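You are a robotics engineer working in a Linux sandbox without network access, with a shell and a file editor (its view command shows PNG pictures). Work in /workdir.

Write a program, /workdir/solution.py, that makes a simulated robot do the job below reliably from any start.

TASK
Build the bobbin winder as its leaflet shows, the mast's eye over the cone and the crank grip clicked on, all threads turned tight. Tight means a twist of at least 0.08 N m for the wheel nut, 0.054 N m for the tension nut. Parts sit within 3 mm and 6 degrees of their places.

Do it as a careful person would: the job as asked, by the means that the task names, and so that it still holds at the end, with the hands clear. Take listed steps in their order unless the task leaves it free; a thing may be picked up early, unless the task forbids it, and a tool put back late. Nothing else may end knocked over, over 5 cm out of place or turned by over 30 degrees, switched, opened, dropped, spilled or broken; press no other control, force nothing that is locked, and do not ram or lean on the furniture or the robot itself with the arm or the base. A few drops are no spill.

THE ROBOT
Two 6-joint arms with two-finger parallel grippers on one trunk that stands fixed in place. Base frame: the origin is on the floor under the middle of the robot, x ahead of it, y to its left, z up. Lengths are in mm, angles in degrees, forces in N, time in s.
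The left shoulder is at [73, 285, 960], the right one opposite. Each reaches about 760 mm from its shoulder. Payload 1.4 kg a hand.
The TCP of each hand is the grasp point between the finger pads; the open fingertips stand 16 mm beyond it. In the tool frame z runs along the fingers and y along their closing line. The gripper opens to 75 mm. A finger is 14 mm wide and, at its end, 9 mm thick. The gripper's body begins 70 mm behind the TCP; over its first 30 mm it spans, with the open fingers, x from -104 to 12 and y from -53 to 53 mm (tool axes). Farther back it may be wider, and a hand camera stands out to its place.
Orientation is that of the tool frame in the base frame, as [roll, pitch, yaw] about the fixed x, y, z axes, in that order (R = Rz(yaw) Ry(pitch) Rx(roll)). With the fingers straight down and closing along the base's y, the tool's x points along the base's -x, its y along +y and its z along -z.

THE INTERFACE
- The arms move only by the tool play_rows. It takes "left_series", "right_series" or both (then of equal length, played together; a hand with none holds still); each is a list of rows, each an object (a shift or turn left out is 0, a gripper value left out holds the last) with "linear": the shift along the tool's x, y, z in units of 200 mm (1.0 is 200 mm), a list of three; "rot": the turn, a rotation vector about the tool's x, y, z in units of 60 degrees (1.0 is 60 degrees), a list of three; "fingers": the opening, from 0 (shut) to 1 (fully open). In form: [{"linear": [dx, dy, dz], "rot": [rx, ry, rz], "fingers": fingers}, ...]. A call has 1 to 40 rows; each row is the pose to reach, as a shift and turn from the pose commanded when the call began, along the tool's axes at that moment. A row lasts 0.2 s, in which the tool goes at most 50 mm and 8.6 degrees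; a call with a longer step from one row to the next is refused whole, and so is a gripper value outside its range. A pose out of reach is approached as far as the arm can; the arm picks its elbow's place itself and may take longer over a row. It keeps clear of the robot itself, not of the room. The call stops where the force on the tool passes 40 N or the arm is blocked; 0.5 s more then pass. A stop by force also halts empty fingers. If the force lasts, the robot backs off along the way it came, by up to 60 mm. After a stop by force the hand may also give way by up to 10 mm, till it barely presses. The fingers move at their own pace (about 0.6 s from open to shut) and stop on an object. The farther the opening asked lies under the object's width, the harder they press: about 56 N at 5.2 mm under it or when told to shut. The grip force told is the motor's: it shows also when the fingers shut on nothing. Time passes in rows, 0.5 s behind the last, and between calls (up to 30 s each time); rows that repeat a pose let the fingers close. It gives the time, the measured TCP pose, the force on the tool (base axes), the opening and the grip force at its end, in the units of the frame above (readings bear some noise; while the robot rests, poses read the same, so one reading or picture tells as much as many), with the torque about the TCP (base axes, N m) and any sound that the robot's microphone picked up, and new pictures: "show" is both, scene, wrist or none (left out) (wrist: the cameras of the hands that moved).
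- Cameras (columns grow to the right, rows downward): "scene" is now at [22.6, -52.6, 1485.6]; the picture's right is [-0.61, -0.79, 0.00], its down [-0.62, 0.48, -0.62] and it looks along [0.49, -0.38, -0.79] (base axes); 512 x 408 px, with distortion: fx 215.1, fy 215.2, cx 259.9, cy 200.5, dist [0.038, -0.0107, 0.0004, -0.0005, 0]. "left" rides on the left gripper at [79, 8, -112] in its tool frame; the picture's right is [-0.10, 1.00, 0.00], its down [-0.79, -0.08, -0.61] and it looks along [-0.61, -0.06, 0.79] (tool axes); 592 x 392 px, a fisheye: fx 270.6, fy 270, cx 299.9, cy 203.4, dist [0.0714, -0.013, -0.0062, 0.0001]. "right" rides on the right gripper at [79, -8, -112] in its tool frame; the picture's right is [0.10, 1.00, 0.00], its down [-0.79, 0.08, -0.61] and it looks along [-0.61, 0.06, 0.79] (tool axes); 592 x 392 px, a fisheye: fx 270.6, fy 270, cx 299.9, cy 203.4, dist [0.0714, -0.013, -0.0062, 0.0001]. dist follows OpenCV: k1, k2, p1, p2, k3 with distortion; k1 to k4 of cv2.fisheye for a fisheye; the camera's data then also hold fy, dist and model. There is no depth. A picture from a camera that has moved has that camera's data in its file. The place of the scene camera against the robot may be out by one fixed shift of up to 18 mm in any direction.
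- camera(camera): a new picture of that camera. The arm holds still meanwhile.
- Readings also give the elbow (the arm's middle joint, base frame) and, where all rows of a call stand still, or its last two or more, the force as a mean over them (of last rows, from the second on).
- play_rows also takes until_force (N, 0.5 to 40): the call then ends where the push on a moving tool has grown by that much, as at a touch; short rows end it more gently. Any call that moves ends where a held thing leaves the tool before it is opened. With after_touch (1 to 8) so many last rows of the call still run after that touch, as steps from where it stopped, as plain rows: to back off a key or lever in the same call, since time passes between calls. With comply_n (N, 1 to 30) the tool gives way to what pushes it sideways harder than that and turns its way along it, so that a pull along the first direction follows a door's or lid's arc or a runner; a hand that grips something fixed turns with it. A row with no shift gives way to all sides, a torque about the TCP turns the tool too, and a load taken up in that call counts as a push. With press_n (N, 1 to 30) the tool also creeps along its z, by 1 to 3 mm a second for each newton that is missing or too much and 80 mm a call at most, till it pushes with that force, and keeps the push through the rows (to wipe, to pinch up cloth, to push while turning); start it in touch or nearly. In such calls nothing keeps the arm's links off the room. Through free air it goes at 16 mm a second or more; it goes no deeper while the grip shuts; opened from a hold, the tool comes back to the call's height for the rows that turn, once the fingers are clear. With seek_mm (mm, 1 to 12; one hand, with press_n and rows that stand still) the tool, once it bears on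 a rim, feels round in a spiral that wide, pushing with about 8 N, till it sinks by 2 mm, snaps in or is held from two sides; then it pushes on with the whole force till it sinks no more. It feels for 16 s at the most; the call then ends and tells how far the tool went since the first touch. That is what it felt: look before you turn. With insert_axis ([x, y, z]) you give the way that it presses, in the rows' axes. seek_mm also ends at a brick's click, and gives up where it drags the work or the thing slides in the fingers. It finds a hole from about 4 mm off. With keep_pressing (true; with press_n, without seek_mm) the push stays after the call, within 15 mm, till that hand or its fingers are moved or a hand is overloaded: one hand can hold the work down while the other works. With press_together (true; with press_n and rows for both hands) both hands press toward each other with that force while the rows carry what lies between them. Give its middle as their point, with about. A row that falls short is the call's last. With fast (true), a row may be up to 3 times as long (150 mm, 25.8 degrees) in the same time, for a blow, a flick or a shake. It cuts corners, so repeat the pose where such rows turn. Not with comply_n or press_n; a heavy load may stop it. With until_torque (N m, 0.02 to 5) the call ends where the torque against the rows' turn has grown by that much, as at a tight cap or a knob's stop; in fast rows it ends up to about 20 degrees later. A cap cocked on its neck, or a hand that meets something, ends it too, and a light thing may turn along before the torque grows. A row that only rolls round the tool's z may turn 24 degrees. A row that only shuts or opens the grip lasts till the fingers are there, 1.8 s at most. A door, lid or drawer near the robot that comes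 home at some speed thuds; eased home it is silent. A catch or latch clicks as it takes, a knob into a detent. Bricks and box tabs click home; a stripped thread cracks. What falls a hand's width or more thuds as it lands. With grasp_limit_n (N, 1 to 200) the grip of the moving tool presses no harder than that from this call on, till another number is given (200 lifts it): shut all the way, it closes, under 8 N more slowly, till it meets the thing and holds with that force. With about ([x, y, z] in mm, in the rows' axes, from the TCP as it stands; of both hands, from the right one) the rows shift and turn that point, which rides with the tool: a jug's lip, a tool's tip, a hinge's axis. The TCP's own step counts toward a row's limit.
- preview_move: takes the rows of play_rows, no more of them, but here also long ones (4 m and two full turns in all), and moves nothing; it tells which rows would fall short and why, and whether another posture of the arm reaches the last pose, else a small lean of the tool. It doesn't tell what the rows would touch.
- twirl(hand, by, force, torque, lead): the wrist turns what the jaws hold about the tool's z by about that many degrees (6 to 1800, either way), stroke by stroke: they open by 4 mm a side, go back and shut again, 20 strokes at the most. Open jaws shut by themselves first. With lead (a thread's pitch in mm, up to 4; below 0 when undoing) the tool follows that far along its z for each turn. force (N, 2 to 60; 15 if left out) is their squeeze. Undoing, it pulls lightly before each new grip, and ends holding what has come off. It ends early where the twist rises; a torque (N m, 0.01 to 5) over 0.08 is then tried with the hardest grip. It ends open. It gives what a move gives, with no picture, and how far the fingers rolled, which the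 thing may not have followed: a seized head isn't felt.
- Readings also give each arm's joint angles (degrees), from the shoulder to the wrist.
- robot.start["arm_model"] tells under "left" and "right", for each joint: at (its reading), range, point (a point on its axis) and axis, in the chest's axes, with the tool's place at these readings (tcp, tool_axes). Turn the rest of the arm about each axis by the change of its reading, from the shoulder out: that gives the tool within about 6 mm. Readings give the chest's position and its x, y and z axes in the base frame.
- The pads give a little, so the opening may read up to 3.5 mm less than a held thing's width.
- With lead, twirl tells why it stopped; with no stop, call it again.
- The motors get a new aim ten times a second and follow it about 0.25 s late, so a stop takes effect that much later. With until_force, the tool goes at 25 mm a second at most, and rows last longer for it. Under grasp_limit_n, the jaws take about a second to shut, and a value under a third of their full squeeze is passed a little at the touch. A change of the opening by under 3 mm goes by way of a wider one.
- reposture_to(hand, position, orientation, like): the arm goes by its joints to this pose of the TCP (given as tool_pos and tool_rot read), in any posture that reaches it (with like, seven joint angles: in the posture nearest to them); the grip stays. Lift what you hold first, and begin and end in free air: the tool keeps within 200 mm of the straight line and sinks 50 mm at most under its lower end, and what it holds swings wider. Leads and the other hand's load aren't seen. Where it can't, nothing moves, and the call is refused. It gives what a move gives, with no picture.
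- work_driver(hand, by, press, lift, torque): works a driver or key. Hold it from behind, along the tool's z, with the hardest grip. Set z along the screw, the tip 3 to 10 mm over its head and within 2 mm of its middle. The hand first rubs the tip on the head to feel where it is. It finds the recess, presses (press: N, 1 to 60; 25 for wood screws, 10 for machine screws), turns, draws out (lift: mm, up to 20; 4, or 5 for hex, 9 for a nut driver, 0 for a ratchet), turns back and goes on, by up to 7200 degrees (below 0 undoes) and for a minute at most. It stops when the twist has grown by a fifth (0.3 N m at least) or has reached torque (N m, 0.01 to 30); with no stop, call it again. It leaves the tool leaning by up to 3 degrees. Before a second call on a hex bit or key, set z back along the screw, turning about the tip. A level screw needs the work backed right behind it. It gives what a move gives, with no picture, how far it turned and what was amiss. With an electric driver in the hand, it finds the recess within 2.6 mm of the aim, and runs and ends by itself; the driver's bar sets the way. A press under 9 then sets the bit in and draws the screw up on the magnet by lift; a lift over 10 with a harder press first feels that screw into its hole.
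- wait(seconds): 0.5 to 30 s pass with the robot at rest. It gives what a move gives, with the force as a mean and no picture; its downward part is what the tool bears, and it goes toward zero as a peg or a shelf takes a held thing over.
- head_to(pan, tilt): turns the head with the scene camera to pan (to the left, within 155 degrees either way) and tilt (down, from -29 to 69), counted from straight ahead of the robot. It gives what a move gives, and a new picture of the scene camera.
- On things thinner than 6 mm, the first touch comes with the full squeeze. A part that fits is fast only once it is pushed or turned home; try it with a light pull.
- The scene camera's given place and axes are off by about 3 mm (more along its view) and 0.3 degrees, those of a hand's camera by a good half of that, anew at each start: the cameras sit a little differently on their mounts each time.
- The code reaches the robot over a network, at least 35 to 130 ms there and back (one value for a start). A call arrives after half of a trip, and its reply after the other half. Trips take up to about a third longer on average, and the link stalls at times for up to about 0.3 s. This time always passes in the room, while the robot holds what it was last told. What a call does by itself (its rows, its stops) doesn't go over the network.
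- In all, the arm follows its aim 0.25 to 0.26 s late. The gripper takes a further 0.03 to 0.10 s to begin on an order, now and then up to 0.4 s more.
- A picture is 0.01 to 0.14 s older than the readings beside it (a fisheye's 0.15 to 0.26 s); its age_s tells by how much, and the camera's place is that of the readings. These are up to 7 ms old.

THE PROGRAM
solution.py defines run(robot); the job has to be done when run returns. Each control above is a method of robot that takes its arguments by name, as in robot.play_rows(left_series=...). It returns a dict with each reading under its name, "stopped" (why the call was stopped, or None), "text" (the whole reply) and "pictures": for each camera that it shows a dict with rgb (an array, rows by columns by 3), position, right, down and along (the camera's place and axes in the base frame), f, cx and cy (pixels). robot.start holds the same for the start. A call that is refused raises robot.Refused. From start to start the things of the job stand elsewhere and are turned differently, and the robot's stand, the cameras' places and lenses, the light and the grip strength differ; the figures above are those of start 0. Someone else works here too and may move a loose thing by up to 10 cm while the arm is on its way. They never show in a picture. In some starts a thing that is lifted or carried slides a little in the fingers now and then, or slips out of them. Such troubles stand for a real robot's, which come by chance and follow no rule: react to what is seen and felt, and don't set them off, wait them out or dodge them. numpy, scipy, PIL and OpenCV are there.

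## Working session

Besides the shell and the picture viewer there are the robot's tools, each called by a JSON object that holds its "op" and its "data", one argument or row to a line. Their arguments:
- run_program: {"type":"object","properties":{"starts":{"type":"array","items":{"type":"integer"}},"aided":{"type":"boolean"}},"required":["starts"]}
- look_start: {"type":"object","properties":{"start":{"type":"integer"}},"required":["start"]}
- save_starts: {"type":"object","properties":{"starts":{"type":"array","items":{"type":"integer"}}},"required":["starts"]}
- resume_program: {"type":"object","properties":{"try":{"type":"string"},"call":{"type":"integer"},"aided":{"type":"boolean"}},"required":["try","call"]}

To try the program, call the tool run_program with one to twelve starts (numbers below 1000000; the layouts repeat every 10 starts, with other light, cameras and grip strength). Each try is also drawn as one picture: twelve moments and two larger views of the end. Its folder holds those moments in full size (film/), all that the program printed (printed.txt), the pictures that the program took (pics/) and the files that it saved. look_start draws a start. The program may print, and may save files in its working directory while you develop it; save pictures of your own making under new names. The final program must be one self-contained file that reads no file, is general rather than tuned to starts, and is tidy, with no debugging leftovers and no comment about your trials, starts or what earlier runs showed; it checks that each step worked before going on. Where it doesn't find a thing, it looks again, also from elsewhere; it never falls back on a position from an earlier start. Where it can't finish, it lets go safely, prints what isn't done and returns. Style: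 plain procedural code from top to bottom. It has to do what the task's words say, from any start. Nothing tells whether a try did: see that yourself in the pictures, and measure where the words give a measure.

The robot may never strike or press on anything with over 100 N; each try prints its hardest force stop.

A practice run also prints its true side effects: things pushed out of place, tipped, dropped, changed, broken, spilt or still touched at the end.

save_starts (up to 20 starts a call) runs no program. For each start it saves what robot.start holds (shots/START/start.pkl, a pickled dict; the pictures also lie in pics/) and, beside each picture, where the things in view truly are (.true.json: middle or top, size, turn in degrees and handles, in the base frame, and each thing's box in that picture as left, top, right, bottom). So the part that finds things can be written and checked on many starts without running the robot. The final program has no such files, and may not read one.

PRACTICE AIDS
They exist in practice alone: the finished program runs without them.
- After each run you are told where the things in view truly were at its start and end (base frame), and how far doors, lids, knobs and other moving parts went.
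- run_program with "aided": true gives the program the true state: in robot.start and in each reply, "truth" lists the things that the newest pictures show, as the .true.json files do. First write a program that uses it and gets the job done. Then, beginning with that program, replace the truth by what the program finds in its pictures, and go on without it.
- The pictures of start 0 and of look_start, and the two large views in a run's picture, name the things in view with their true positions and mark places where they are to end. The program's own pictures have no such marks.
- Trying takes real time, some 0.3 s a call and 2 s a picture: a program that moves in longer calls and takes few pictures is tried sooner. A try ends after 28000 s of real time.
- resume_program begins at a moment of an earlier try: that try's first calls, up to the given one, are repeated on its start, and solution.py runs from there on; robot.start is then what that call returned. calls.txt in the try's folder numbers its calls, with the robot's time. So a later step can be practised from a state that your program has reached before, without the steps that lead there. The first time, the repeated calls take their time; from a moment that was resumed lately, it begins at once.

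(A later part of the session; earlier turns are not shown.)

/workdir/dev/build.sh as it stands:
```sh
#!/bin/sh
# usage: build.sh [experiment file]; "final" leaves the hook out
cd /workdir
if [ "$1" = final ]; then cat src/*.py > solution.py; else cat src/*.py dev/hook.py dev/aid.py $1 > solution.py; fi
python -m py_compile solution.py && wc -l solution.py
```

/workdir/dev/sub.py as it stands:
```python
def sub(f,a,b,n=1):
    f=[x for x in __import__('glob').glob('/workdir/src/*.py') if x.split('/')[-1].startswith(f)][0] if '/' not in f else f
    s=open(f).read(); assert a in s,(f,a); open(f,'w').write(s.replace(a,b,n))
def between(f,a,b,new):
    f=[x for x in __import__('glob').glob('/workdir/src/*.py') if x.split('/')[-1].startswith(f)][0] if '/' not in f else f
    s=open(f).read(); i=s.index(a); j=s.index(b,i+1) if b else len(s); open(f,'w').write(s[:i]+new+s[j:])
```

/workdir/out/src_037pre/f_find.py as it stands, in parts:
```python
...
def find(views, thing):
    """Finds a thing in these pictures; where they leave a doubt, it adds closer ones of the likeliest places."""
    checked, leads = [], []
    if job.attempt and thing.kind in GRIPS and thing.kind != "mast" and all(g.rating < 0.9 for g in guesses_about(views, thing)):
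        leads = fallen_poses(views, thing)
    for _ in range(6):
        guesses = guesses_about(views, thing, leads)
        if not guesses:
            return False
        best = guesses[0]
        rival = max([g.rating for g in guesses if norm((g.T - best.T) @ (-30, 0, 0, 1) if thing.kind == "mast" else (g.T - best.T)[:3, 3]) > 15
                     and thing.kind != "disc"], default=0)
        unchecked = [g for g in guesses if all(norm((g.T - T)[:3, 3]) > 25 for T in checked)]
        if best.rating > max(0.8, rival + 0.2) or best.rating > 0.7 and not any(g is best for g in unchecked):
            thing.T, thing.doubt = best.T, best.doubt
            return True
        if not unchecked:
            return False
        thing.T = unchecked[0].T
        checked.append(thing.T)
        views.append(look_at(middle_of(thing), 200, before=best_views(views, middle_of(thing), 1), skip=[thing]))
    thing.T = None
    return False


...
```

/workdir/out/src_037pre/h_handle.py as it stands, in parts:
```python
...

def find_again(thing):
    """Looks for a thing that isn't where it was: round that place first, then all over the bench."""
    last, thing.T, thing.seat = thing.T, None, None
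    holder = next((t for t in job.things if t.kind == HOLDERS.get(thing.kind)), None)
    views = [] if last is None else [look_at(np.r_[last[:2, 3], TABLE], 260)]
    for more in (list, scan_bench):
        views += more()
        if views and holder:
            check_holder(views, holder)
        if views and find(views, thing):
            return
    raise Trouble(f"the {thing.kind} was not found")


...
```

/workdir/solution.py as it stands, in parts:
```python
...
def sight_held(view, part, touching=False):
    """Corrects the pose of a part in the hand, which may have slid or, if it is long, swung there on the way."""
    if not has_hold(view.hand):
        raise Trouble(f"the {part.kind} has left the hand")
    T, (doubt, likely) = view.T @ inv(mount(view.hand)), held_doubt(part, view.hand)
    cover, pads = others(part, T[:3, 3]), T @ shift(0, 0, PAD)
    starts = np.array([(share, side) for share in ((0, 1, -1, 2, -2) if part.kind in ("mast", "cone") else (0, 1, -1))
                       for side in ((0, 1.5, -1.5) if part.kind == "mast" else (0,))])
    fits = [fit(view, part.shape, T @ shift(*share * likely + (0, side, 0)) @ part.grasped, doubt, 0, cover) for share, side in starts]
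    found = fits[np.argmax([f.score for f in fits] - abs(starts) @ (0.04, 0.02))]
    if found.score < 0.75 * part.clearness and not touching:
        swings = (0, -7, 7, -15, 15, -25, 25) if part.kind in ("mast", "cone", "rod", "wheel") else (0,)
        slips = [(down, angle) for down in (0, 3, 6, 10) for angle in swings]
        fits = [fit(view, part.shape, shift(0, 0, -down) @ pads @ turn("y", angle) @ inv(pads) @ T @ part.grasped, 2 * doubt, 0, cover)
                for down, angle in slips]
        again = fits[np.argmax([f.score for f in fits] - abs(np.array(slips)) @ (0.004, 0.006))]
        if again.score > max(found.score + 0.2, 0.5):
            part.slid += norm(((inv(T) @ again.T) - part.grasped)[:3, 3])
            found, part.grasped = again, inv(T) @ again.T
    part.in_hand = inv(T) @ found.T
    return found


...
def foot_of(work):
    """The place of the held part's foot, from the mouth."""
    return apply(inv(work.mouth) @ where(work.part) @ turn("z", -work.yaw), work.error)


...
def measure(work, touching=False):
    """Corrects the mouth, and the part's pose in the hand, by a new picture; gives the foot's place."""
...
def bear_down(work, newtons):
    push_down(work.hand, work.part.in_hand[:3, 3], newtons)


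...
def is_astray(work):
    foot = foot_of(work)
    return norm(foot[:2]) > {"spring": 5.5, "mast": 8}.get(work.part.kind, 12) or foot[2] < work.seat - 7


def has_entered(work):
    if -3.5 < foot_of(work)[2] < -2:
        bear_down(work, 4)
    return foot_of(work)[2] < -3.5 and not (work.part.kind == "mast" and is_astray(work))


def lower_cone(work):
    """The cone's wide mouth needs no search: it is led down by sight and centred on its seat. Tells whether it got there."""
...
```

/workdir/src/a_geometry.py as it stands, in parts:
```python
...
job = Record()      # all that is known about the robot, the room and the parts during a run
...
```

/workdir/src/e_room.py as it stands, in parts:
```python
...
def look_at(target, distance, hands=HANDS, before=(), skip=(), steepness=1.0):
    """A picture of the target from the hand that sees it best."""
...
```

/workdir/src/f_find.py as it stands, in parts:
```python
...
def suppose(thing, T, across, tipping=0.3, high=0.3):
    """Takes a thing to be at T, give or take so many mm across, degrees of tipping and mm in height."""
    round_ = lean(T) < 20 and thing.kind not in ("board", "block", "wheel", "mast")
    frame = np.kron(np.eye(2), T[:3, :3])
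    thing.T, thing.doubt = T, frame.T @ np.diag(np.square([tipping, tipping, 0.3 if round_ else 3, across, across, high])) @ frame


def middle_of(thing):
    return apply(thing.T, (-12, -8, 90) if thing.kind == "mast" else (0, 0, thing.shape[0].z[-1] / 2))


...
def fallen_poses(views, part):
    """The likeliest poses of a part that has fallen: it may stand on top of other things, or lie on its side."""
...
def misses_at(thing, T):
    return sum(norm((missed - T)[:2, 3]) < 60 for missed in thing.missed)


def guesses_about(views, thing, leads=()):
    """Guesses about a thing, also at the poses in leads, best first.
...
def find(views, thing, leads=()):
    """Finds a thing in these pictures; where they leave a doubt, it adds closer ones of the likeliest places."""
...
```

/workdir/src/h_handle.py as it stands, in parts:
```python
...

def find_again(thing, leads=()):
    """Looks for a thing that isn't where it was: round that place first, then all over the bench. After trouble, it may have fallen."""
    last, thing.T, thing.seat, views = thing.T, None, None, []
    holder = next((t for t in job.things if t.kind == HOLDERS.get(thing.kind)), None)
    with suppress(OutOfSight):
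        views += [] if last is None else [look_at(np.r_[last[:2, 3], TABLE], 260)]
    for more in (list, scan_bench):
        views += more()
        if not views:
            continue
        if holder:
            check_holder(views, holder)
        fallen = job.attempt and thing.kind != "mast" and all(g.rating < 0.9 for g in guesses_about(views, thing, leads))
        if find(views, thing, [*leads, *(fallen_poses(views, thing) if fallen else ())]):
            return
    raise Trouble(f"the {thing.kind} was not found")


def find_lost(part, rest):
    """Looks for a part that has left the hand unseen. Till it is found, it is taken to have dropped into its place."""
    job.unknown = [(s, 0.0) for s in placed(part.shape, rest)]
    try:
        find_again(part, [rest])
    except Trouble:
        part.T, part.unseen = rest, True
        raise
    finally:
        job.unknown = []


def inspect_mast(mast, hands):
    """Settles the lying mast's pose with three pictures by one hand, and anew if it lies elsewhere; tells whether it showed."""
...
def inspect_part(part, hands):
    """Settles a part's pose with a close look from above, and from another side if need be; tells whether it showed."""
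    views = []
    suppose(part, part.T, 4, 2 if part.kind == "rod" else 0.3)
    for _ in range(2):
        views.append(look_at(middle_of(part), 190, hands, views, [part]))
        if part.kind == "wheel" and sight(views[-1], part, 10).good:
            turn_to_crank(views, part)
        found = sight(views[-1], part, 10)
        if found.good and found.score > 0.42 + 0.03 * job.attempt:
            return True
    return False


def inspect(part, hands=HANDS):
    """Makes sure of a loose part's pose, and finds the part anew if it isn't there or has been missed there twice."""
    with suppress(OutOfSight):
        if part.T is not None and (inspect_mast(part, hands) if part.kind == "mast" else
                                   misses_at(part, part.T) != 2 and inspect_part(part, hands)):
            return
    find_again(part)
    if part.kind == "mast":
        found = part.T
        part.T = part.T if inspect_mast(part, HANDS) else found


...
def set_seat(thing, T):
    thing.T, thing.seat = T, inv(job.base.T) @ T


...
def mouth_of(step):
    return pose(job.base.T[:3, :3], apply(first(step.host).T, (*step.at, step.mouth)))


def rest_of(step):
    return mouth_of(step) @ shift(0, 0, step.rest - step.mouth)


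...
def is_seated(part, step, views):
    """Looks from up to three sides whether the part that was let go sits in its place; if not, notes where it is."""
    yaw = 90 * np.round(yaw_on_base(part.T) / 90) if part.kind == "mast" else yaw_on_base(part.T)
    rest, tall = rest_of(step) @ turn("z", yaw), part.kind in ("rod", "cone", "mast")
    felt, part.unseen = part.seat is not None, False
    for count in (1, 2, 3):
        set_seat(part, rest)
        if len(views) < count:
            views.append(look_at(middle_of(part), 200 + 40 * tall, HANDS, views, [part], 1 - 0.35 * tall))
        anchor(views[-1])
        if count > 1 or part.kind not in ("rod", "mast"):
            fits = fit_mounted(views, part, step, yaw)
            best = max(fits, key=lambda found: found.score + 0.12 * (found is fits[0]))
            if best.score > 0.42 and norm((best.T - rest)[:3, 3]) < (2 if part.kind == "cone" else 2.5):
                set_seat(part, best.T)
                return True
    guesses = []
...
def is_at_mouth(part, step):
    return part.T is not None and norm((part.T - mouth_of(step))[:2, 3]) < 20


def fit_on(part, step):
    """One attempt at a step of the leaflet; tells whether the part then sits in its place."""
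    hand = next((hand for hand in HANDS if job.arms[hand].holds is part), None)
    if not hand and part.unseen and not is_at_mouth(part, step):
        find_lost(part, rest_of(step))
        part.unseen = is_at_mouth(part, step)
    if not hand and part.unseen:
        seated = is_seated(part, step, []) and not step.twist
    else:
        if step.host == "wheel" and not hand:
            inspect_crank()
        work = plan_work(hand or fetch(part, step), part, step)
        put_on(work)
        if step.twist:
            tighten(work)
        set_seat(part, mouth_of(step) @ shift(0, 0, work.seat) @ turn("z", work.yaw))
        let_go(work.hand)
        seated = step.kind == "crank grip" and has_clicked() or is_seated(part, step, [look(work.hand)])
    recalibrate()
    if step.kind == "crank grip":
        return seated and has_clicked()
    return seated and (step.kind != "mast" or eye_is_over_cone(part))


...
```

```bash
cd /workdir; cat > /tmp/e2.py <<'EOF'
exec(open('dev/sub.py').read())
sub('h','def find_again(thing, leads=()):','def find_again(thing):')
sub('h','''guesses_about(views, thing, leads))
        if find(views, thing, [*leads, *(fallen_poses(views, thing) if fallen else ())]):
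            return
''','''guesses_about(views, thing))
        if find(views, thing, fallen_poses(views, thing) if fallen else ()):
            thing.unseen = False
            return
''')
sub('h','find_again(part, [rest])','find_again(part)')
sub('h','''        if part.T is not None and (inspect_mast(part, hands) if part.kind == "mast" else
                                   misses_at(part, part.T) != 2 and inspect_part(part, hands)):
            return
''','''        if part.T is not None and not part.unseen and (inspect_mast if part.kind == "mast" else inspect_part)(part, hands):
            return
''')
sub('h','''    for _ in range(2):
        views.append(look_at(middle_of(part), 190''','''    for _ in range(2) if misses_at(part, part.T) != 2 else ():
        views.append(look_at(middle_of(part), 190''')
sub('h','''from another side if need be; tells whether it showed."""
    views = []
    suppose(part''','''from another side if need be; tells whether it showed.

    Where the fingers have missed it twice, what shows there isn't trusted.
    """
    views = []
    suppose(part''')
sub('h',"if it isn't there or has been missed there twice.","if it isn't there.")
sub('h','''        set_seat(part, rest)
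    return norm((part.T - rest)[:3, 3]) < 2
''','''        set_seat(part, rest)
    return part.seat is not None
''')
sub('h','''    return part.T is not None and norm((part.T - mouth_of(step))[:2, 3]) < 20
''','''    return part.T is not None and norm((part.T - mouth_of(step))[:2, 3]) < 15 + part.shape[0].r.max()
''')
sub('h','''    if not hand and part.unseen and not is_at_mouth(part, step):
        find_lost(part, rest_of(step))
        part.unseen = is_at_mouth(part, step)
''','''    if not hand and part.unseen and not is_at_mouth(part, step):
        find_lost(part, rest_of(step))
''')
sub('h','''    thing.T, thing.seat = T, inv(job.base.T) @ T
''','''    thing.T, thing.seat, thing.unseen = T, inv(job.base.T) @ T, False
''')
sub('h','''    felt, part.unseen = part.seat is not None, False
''','''    felt = part.seat is not None
''')
EOF
python /tmp/e2.py; dev/build.sh; grep -n "unseen" src/*.py; sed -n 40,125p src/h_handle.py
```

```text
2849 solution.py
src/e_room.py:214:    thing = Record(kind=kind, shape=SHAPES[kind], T=T, doubt=None, seat=None, unseen=False, done=False, turning=None, missed=[])
src/h_handle.py:58:            thing.unseen = False
src/h_handle.py:64:    """Looks for a part that has left the hand unseen. Till it is found, it is taken to have dropped into its place."""
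src/h_handle.py:69:        part.T, part.unseen = rest, True
src/h_handle.py:109:        if part.T is not None and not part.unseen and (inspect_mast if part.kind == "mast" else inspect_part)(part, hands):
src/h_handle.py:129:    thing.T, thing.seat, thing.unseen = T, inv(job.base.T) @ T, False
src/h_handle.py:252:        part.seat, part.unseen = None, part.seat is not None
src/h_handle.py:276:        arm.holds.T, arm.holds.unseen = where(arm.holds), True
src/h_handle.py:290:    part.unseen = False
src/h_handle.py:717:    if not hand and part.unseen and not is_at_mouth(part, step):
src/h_handle.py:719:    if not hand and part.unseen:
    holder.T = None
    holder.T = holder.T if find(views, holder) else stood


def find_again(thing):
    """Looks for a thing that isn't where it was: round that place first, then all over the bench. After trouble, it may have fallen."""
    last, thing.T, thing.seat, views = thing.T, None, None, []
    holder = next((t for t in job.things if t.kind == HOLDERS.get(thing.kind)), None)
    with suppress(OutOfSight):
        views += [] if last is None else [look_at(np.r_[last[:2, 3], TABLE], 260)]
    for more in (list, scan_bench):
        views += more()
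        if not views:
            continue
        if holder:
            check_holder(views, holder)
        fallen = job.attempt and thing.kind != "mast" and all(g.rating < 0.9 for g in guesses_about(views, thing))
        if find(views, thing, fallen_poses(views, thing) if fallen else ()):
            thing.unseen = False
            return
    raise Trouble(f"the {thing.kind} was not found")


def find_lost(part, rest):
    """Looks for a part that has left the hand unseen. Till it is found, it is taken to have dropped into its place."""
    job.unknown = [(s, 0.0) for s in placed(part.shape, rest)]
    try:
        find_again(part)
    except Trouble:
        part.T, part.unseen = rest, True
        raise
    finally:
        job.unknown = []


def inspect_mast(mast, hands):
    """Settles the lying mast's pose with three pictures by one hand, and anew if it lies elsewhere; tells whether it showed."""
    for _ in range(3):
        last, spot, views = mast.T, np.r_[middle_of(mast)[:2], TABLE + 8], []
        for _ in range(3):
            views.append(look_at(spot, 230, [views[0].hand] if views else hands, views, [mast]))
        best = max(polish_mast(views, mast, last) + guesses_about(views, mast), default=Record(rating=0, T=last, doubt=mast.doubt),
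                   key=lambda guess: guess.rating - min(norm((guess.T - last)[:3, 3]) / 250, 0.5) ** 2)
        mast.T, mast.doubt, hands = best.T, best.doubt, HANDS
        if best.rating < 0.65 or norm((middle_of(mast) - spot)[:2]) < 30:
            return best.rating > 0.72
    return False


def inspect_part(part, hands):
    """Settles a part's pose with a close look from above, and from another side if need be; tells whether it showed.

    Where the fingers have missed it twice, what shows there isn't trusted.
    """
    views = []
    suppose(part, part.T, 4, 2 if part.kind == "rod" else 0.3)
    for _ in range(2) if misses_at(part, part.T) != 2 else ():
        views.append(look_at(middle_of(part), 190, hands, views, [part]))
        if part.kind == "wheel" and sight(views[-1], part, 10).good:
            turn_to_crank(views, part)
        found = sight(views[-1], part, 10)
        if found.good and found.score > 0.42 + 0.03 * job.attempt:
            return True
    return False


def inspect(part, hands=HANDS):
    """Makes sure of a loose part's pose, and finds the part anew if it isn't there."""
    with suppress(OutOfSight):
        if part.T is not None and not part.unseen and (inspect_mast if part.kind == "mast" else inspect_part)(part, hands):
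            return
    find_again(part)
    if part.kind == "mast":
        found = part.T
        part.T = part.T if inspect_mast(part, HANDS) else found


def anchor(view, keep=True, usual=np.eye(4)):
    """Corrects a picture's camera pose by the base in it, or else by the usual offset.

    Gives the base's offset as the arm reads it, and whether the base is missing where it should show.
    """
    found = sight_base(view, keep=keep)
    offset = found.T @ inv(job.base.T) if found.score > 0.5 and found.count > 25 else usual
    view.T = inv(offset) @ view.T
    return offset, found.score <= 0.5 and found.count > 90
```

```bash
cd /workdir; for d in runs/035_start*; do echo "== $d $(grep END $d/log.txt)"; grep PRINT $d/log.txt | cut -c1-150; done
```

```text
== runs/035_start150 [819 1773] END cpu 186.1
[690 1528] PRINT Trying the seat again: the seat didn't go on
== runs/035_start151 [811 1727] END cpu 198.95
[513 1082] PRINT Trying the tension nut again: the tension nut isn't where it was
== runs/035_start152 [885 1790] END cpu 275.32
[76 165] PRINT Trying the washer again: the washer isn't where it was
[88 183] PRINT Trying the washer again: the washer isn't where it was
[692 1368] PRINT Trying the mast again: no hand can look at that place
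[727 1454] PRINT Trying the mast again: the mast isn't where it was
[763 1531] PRINT Trying the mast again: the fingers missed the mast
== runs/035_start153 [836 1584] END cpu 170.04
[113 230] PRINT Trying the wheel again: the right arm was stopped: stopped in row 7 (right hand): the held thing left the tool; the commanded pose is 
== runs/035_start154 [806 1674] END cpu 197.34
== runs/035_start155 [1070 2358] END cpu 231.03
[252 531] PRINT Trying the spindle again: the left arm was stopped: stopped in row 8 (left hand): the held thing left the tool; the commanded pose is 
[743 1603] PRINT Trying the seat again: the seat didn't go on
[836 1836] PRINT Trying the seat again: the seat didn't go on
== runs/035_start156 [1258 2642] END cpu 334.32
[548 1219] PRINT Trying the rod again: the rod has left the hand
[622 1374] PRINT Trying the rod again: the rod was not found
[687 1506] PRINT Trying the rod again: the rod was not found
[750 1622] PRINT Trying the rod again: the rod was not found
[809 1728] PRINT Trying the rod again: the rod was not found
[884 1883] PRINT Trying the rod again: the rod was not found
[982 2060] PRINT Trying the cone again: the cone didn't go on
[1106 2307] PRINT Trying the mast again: the mast can't be brought to its place in this grasp
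[1109 2315] PRINT Trying the mast again: the mast can't be brought to its place in this grasp
[1141 2382] PRINT Trying the mast again: the mast can't be brought to its place in this grasp
[1144 2392] PRINT Trying the mast again: the mast can't be brought to its place in this grasp
[1211 2556] PRINT Trying the mast again: the left arm was stopped: a pose was out of reach
== runs/035_start157 [1088 2481] END cpu 328.67
[644 1322] PRINT Trying the mast again: the mast is stuck
[774 1652] PRINT Trying the mast again: the mast didn't go on
[777 1656] PRINT The right hand didn't get clear: there is no place for the mast
[869 1909] PRINT Trying the mast again: the mast didn't go on
[964 2157] PRINT Trying the mast again: the mast didn't go on
[967 2161] PRINT The right hand didn't get clear: there is no place for the mast
== runs/035_start158 [801 1635] END cpu 176.21
== runs/035_start159 [863 1775] END cpu 236.45
```

```bash
cd /workdir; awk -F'[][ ]' '$2>=585 && $2<=790' runs/035_start157/log.txt | grep -v "in?\|takeover" | cut -c1-175 | head -130
```

```text
[586 1185]  inspect mast True [-1.6  0.5 -2.9 92. ]
[586 1185]  detour mast 61
[586 1185]  pick mast right tilt -2 at [ 4. -8. 77.]
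[589 1203]   see mast pick 0.69 0.9 [-1.  -0.6  1.3]
[593 1212]   see mast pick 0.42 0.9 [-0.1  0.3  0.3]
[599 1222]  picked w 2.1 sc 0.86 slip [ 0.2  0.5 -0.8 -0.5  0.6 -0.6] err [-1.1 -0.3 -3.6 92. ]
[607 1240]  laid mast [ 366. -548.  746.] err [-1.9 -1.5  0.9 92. ]
[616 1254]  inspect mast True [ 0.9 -1.2 -0.3 92. ]
[616 1254]  detour mast 61
[616 1254]  pick mast right tilt -31 at [ 4. -7. 84.]
[619 1271]   see mast pick 0.61 0.93 [-0.5 -0.1  1.3]
[623 1280]   see mast pick 0.59 0.89 [0.4 1.1 0.1]
[629 1290]  picked w 2.5 sc 0.64 slip [-0.7  0.7 -0.9 -1.5 -1.3 -0.4] err [ 1.  -2.7 -1.5 92. ]
[629 1290]  work yaw 180.0 stroke 0.0 tilt 60
[633 1305]   watch True 386
[635 1305]    side foot 0.59 152 arm 0.53 96 base 0.8 corr [ 0.1  0.1  0.8 -0.1  0.1 -0.1] yaw -176 1 true (-179.0, 1)
[635 1305]   near [-1.2 -1.3 13.8] true [ 0.2 -2.4 13.1  1. ] slip [-0.5 -1.1 -0.1] sc 0.7 0.8
[638 1310]    side foot 0.65 145 arm 0.45 95 base 0.78 corr [ 0.3  0.1  0.8 -0.4  0.4 -0.3] yaw 176 0 true (177.0, 0)
[638 1310]   near [-0.4 -0.7  4.2] true [-0.8  0.1  4.   0. ] slip [-0.4 -1.3 -0.2] sc 0.72 0.78
[641 1316]    side foot 0.43 132 arm 0.42 95 base 0.79 corr [ 0.3  0.1  0.8 -0.4  0.4 -0.3] yaw -179 1 true (-180.0, 4)
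[641 1316]   touch [-4.1  6.1 -9.6] true [ -3.6   4.9 -10.6   4. ] slip [-0.   0.6  0.2] sc 0.62 0.79
[641 1316]   withdraw
[644 1322] PRINT Trying the mast again: the mast is stuck
[655 1342] STEP mast 1
[655 1342]  pick mast right tilt -10 at [  1.   1. 112.]
[658 1351]   see mast pick 0.55 0.88 [ 7.2  5.8 -1.2]
[660 1355]   see mast pick 0.36 0.79 [0.  0.1 0.4]
[663 1358]  picked w 2.8 sc 0.43 slip [-0.3  0.2 -0.3 -0.6 -0.8  0.4] err [ -2.6  -1.8 -15.3   2. ]
[663 1358]  work yaw 0.0 stroke 0.0 tilt -10
[667 1374]   watch True 535
[669 1374]    side foot 0.61 102 arm 0.56 61 base 0.77 corr [ 0.  -0.7 -8.9  1.   0.5 -1.2] yaw -8 1 true (0.0, 2)
[669 1374]   near [ 5.2 -1.3 10.6] true [ 8.7 -5.8  1.7  2. ] slip [ 1.   0.  -4.2] sc 0.43 0.77
[672 1378]    side foot 0.64 101 arm 0.52 53 base 0.78 corr [  0.1  -1.  -14.2   1.3   0.6  -0.5] yaw -6 0 true (8.0, 0)
[672 1378]   near [ 0.8 -1.7 12.1] true [ 6.6 -8.5 -0.1  0. ] slip [ 1.3  0.2 -1.5] sc 0.4 0.78
[675 1384]    side foot 0.65 100 arm 0.2 24 base 0.78 corr [  0.2  -1.  -14.2   2.    0.8  -1.4] yaw 1 1 true (14.0, 1)
[675 1384]   touch [-3.  -4.6 11. ] true [  2.9 -10.2   0.3   1. ] slip [ 1.5  0.  -2.1] sc 0.43 0.78
[676 1395]   rub [0.4 1.2] 2.0 [-0.3 -0.3 11. ]
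[677 1403]   rub [0.6 1.4] 2.7 [-0.4 -0.  11. ]
[677 1403]   withdraw
[682 1406]    side foot 0.65 101 arm 0.14 28 base 0.76 corr [  0.3  -1.1 -14.2   2.4   0.9  -1.7] yaw -1 0 true (13.0, 0)
[682 1406]   near [ 1. -0. 13.] true [ 7.3 -5.8  2.1  0. ] slip [ 1.9  0.1 -2.7] sc 0.37 0.76
[686 1414]    side foot 0.67 100 arm 0.26 24 base 0.79 corr [  0.3  -1.1 -14.2   2.6   1.   -1.8] yaw 0 1 true (13.0, 1)
[686 1414]   touch [-2.6  1.  10.3] true [ 4.3 -4.6  0.5  1. ] slip [ 2.2  0.2 -3.2] sc 0.4 0.79
[687 1425]   rub [0.9 1.1] 2.2 [ 0.4  1.8 10.9]
[688 1434]   rub [ 0.7 -0. ] 2.9 [ 0.5  0.6 11. ]
[688 1434]   withdraw
[693 1437]    side foot 0.64 98 arm 0.12 13 base 0.78 corr [  0.1  -1.1 -14.2   1.7   0.7  -0.6] yaw -1 0 true (13.0, 0)
[693 1437]   near [ 1.1 -0.2 14.9] true [ 4.8 -6.   3.   0. ] slip [ 2.  -0.3 -1.1] sc 0.39 0.78
[697 1445]    side foot 0.6 98 arm 0.29 25 base 0.78 corr [  0.2  -0.9 -14.2   1.5   0.5   0. ] yaw 1 2 true (14.0, 1)
[697 1445]   touch [-2.3 -1.8 12.5] true [ 2.  -8.3  0.2  1. ] slip [ 1.1 -0.4 -0.5] sc 0.37 0.78
[698 1456]   rub [1.2 1.2] 2.4 [ 1.8  0.8 13.7]
[699 1464]   rub [0.2 0.8] 3.1 [ 0.5 -0.1 13. ]
[699 1464]   withdraw
[704 1467]    side foot 0.66 100 arm 0.25 33 base 0.79 corr [  0.3  -1.5 -14.2   3.    1.1  -1.5] yaw -1 1 true (12.0, 0)
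[704 1467]   near [ 2.2  0.2 12.7] true [ 9.6 -5.   1.3  0. ] slip [ 2.6  0.3 -1.8] sc 0.41 0.79
[708 1475]    side foot 0.67 100 arm 0.27 37 base 0.77 corr [  0.3  -1.6 -14.2   2.7   0.9  -0.3] yaw 0 1 true (12.0, 1)
[708 1475]   touch [ 0.6 -0.6 12.9] true [ 8.1 -5.1  0.6  1. ] slip [ 2.5  0.2 -0.7] sc 0.43 0.77
[709 1486]   rub [1.1 1.2] 2.6 [2.4 2.4 4. ]
[710 1495]   rub [-0.3 -0.2] 3.3 [0.9 1.7 4. ]
[710 1495]   withdraw
[715 1498]    side foot 0.65 99 arm 0.16 22 base 0.75 corr [  0.3  -1.4 -14.2   2.7   0.9  -1. ] yaw 1 1 true (13.0, 0)
[715 1498]   near [-0.4  0.9 13.2] true [ 7.1 -3.7  1.9  0. ] slip [ 2.5  0.1 -2. ] sc 0.46 0.75
[719 1506]    side foot 0.65 99 arm 0.22 25 base 0.77 corr [  0.7  -1.2 -14.2   3.7   1.   -1.8] yaw 0 1 true (12.0, 1)
[719 1506]   touch [-0.5  0.8  9.9] true [ 7.4 -4.3  0.5  1. ] slip [ 3.7  0.4 -2.6] sc 0.42 0.77
[720 1517]   rub [1.2 1.1] 2.8 [ 1.   0.6 10.7]
[721 1526]   rub [0.6 0.7] 3.5 [ 1.   1.5 10.5]
[721 1526]   withdraw
[727 1530]    side foot 0.67 99 arm 0.61 24 base 0.79 corr [  0.3  -0.8 -14.2   2.1   0.6  -0.8] yaw 1 1 true (12.0, 1)
[727 1530]   near [ 0.2 -1.6 15.5] true [ 0.6 -9.  12.7  1. ] slip [ 2.6  0.2 -1.5] sc 0.42 0.79
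[731 1538]    side foot 0.68 101 arm 0.2 33 base 0.78 corr [  0.3  -0.9 -14.2   2.3   0.8  -1.8] yaw 0 0 true (11.0, 0)
[731 1538]   touch [1.8 0.2 1.7] true [ 2.8 -7.1 -0.2  0. ] slip [ 2.4  0.2 -3. ] sc 0.44 0.78
[732 1549]   rub [0.9 1. ] 3.0 [1.9 1.3 1.1]
[733 1557]   rub [-0.3  0.2] 3.7 [1.4 0.7 1.2]
[733 1557]   withdraw
[738 1561]    side foot 0.65 100 arm 0.07 25 base 0.78 corr [  0.3  -1.1 -14.2   2.3   0.9  -1.6] yaw 0 0 true (12.0, 0)
[738 1561]   near [ 0.6 -0.5 14.3] true [ 4.1 -6.8  2.9  0. ] slip [ 2.1  0.2 -2.7] sc 0.41 0.78
[742 1569]    side foot 0.7 101 arm 0.33 24 base 0.81 corr [  0.5  -1.1 -14.2   3.4   1.1  -2.8] yaw 0 1 true (12.0, 0)
[742 1569]   touch [1.3 0.7 8.1] true [ 4.4 -5.5 -0.2  0. ] slip [ 3.4  0.5 -3.6] sc 0.39 0.81
[743 1579]   rub [0.6 0.9] 3.2 [0.5 1.4 2. ]
[744 1588]   rub [0.3 0.1] 3.9 [ 2.6  2.4 -4.7]
[748 1594]   push 3 [  1.6   1.  -14.5]
[750 1594]    side foot 0.64 78 arm 0.27 34 base 0.83 corr [  0.2  -0.7 -14.2   1.6   0.6  -1.1] yaw 1 1 true (-3.0, 1)
[750 1594]   touch [  0.4  -0.3 -12.4] true [ -2.1   0.7 -24.6   1. ] slip [ 1.5 -0.  -2. ] sc 0.41 0.83
[751 1605]   rub [0. 0.] 2.0 [  1.9   0.6 -12.4]
[753 1609]   push 5 [  0.3   0.3 -12.8]
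[755 1609]    side foot 0.63 83 arm 0.38 37 base 0.82 corr [  0.6  -1.5 -14.2   3.5   1.1  -1.3] yaw 0 1 true (0.0, 0)
[755 1609]   touch [  0.8   2.9 -11.5] true [  0.2   0.8 -23.7   0. ] slip [ 2.8  2.5 -0.3] sc 0.38 0.82
[756 1620]   rub [1.3 1.2] 2.5 [  1.    2.1 -11.2]
[758 1624]   push 7 [  1.6   2.8 -12. ]
[760 1624]    side foot 0.6 80 arm 0.26 33 base 0.82 corr [  0.1  -0.6 -14.2   0.6   0.1   0.8] yaw 0 1 true (-2.0, 0)
[760 1624]   touch [  0.1  -0.5 -10.4] true [ -1.1   0.4 -24.3   0. ] slip [0.9 0.1 0.2] sc 0.37 0.82
[761 1635]   rub [0. 0.] 3.0 [ 1.9  0.5 -9.7]
[763 1639]   push 9 [  0.5   0.4 -10.9]
[765 1639]    side foot 0.57 80 arm 0.31 32 base 0.84 corr [ -0.   -0.5 -14.2   0.4   0.1   0.6] yaw 0 1 true (-3.0, 0)
[765 1639]   touch [ -0.1  -0.1 -10.1] true [ -1.2   1.7 -24.2   0. ] slip [-0.   0.2  0.4] sc 0.3 0.84
[765 1639]   lowered False
[765 1639]   withdraw
[772 1647]    side foot 0.64 100 arm 0.52 23 base 0.8 corr [  0.1  -1.  -14.2   1.6   0.7  -0.9] yaw 0 1 true (-3.0, 1)
[772 1647]   near [2.3 1.  8.9] true [-1.4  1.1 -2.5  1. ] slip [ 0.7  0.4 -1.8] sc 0.34 0.8
[772 1647]   withdraw
[774 1652] PRINT Trying the mast again: the mast didn't go on
[777 1656] PRINT The right hand didn't get clear: there is no place for the mast
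[782 1667] STEP mast 2
[782 1667]  work yaw 0.0 stroke 0.0 tilt -11
[786 1679]   watch True 534
[788 1679]    side foot 0.66 103 arm 0.32 39 base 0.79 corr [ 0.4 -1.   0.   3.   1.2 -3.4] yaw 14 0 true (-4.0, 0)
[788 1679]   near [ 1.8  0.7 13.3] true [-5.9  6.5  3.2  0. ] slip [ 2.   2.8 -3.3] sc 0.35 0.79
```

```bash
cd /workdir; cat > /tmp/e3.py <<'EOF'
exec(open('dev/sub.py').read())
sub('h','if found.score < 0.75 * part.clearness and not touching:','if found.score < max(0.75 * part.clearness, 0.5 * (part.kind == "mast")) and not touching:')
sub('h','for down in (0, 3, 6, 10) for angle','for down in (0, 3, 6, 10, 14) for angle')
sub('h','''        bear_down(work, 4)
    return foot_of(work)[2] < -3.5 and not (work.part.kind == "mast" and is_astray(work))
''','''        bear_down(work, 4)
    if work.part.kind == "mast" and foot_of(work)[2] < -3.5 and is_astray(work):
        measure(work, True)
    return foot_of(work)[2] < -3.5 and not (work.part.kind == "mast" and is_astray(work))
''')
EOF
python /tmp/e3.py; dev/build.sh; python -m pyflakes solution.py 2>/dev/null | head
```

```text
2851 solution.py
```

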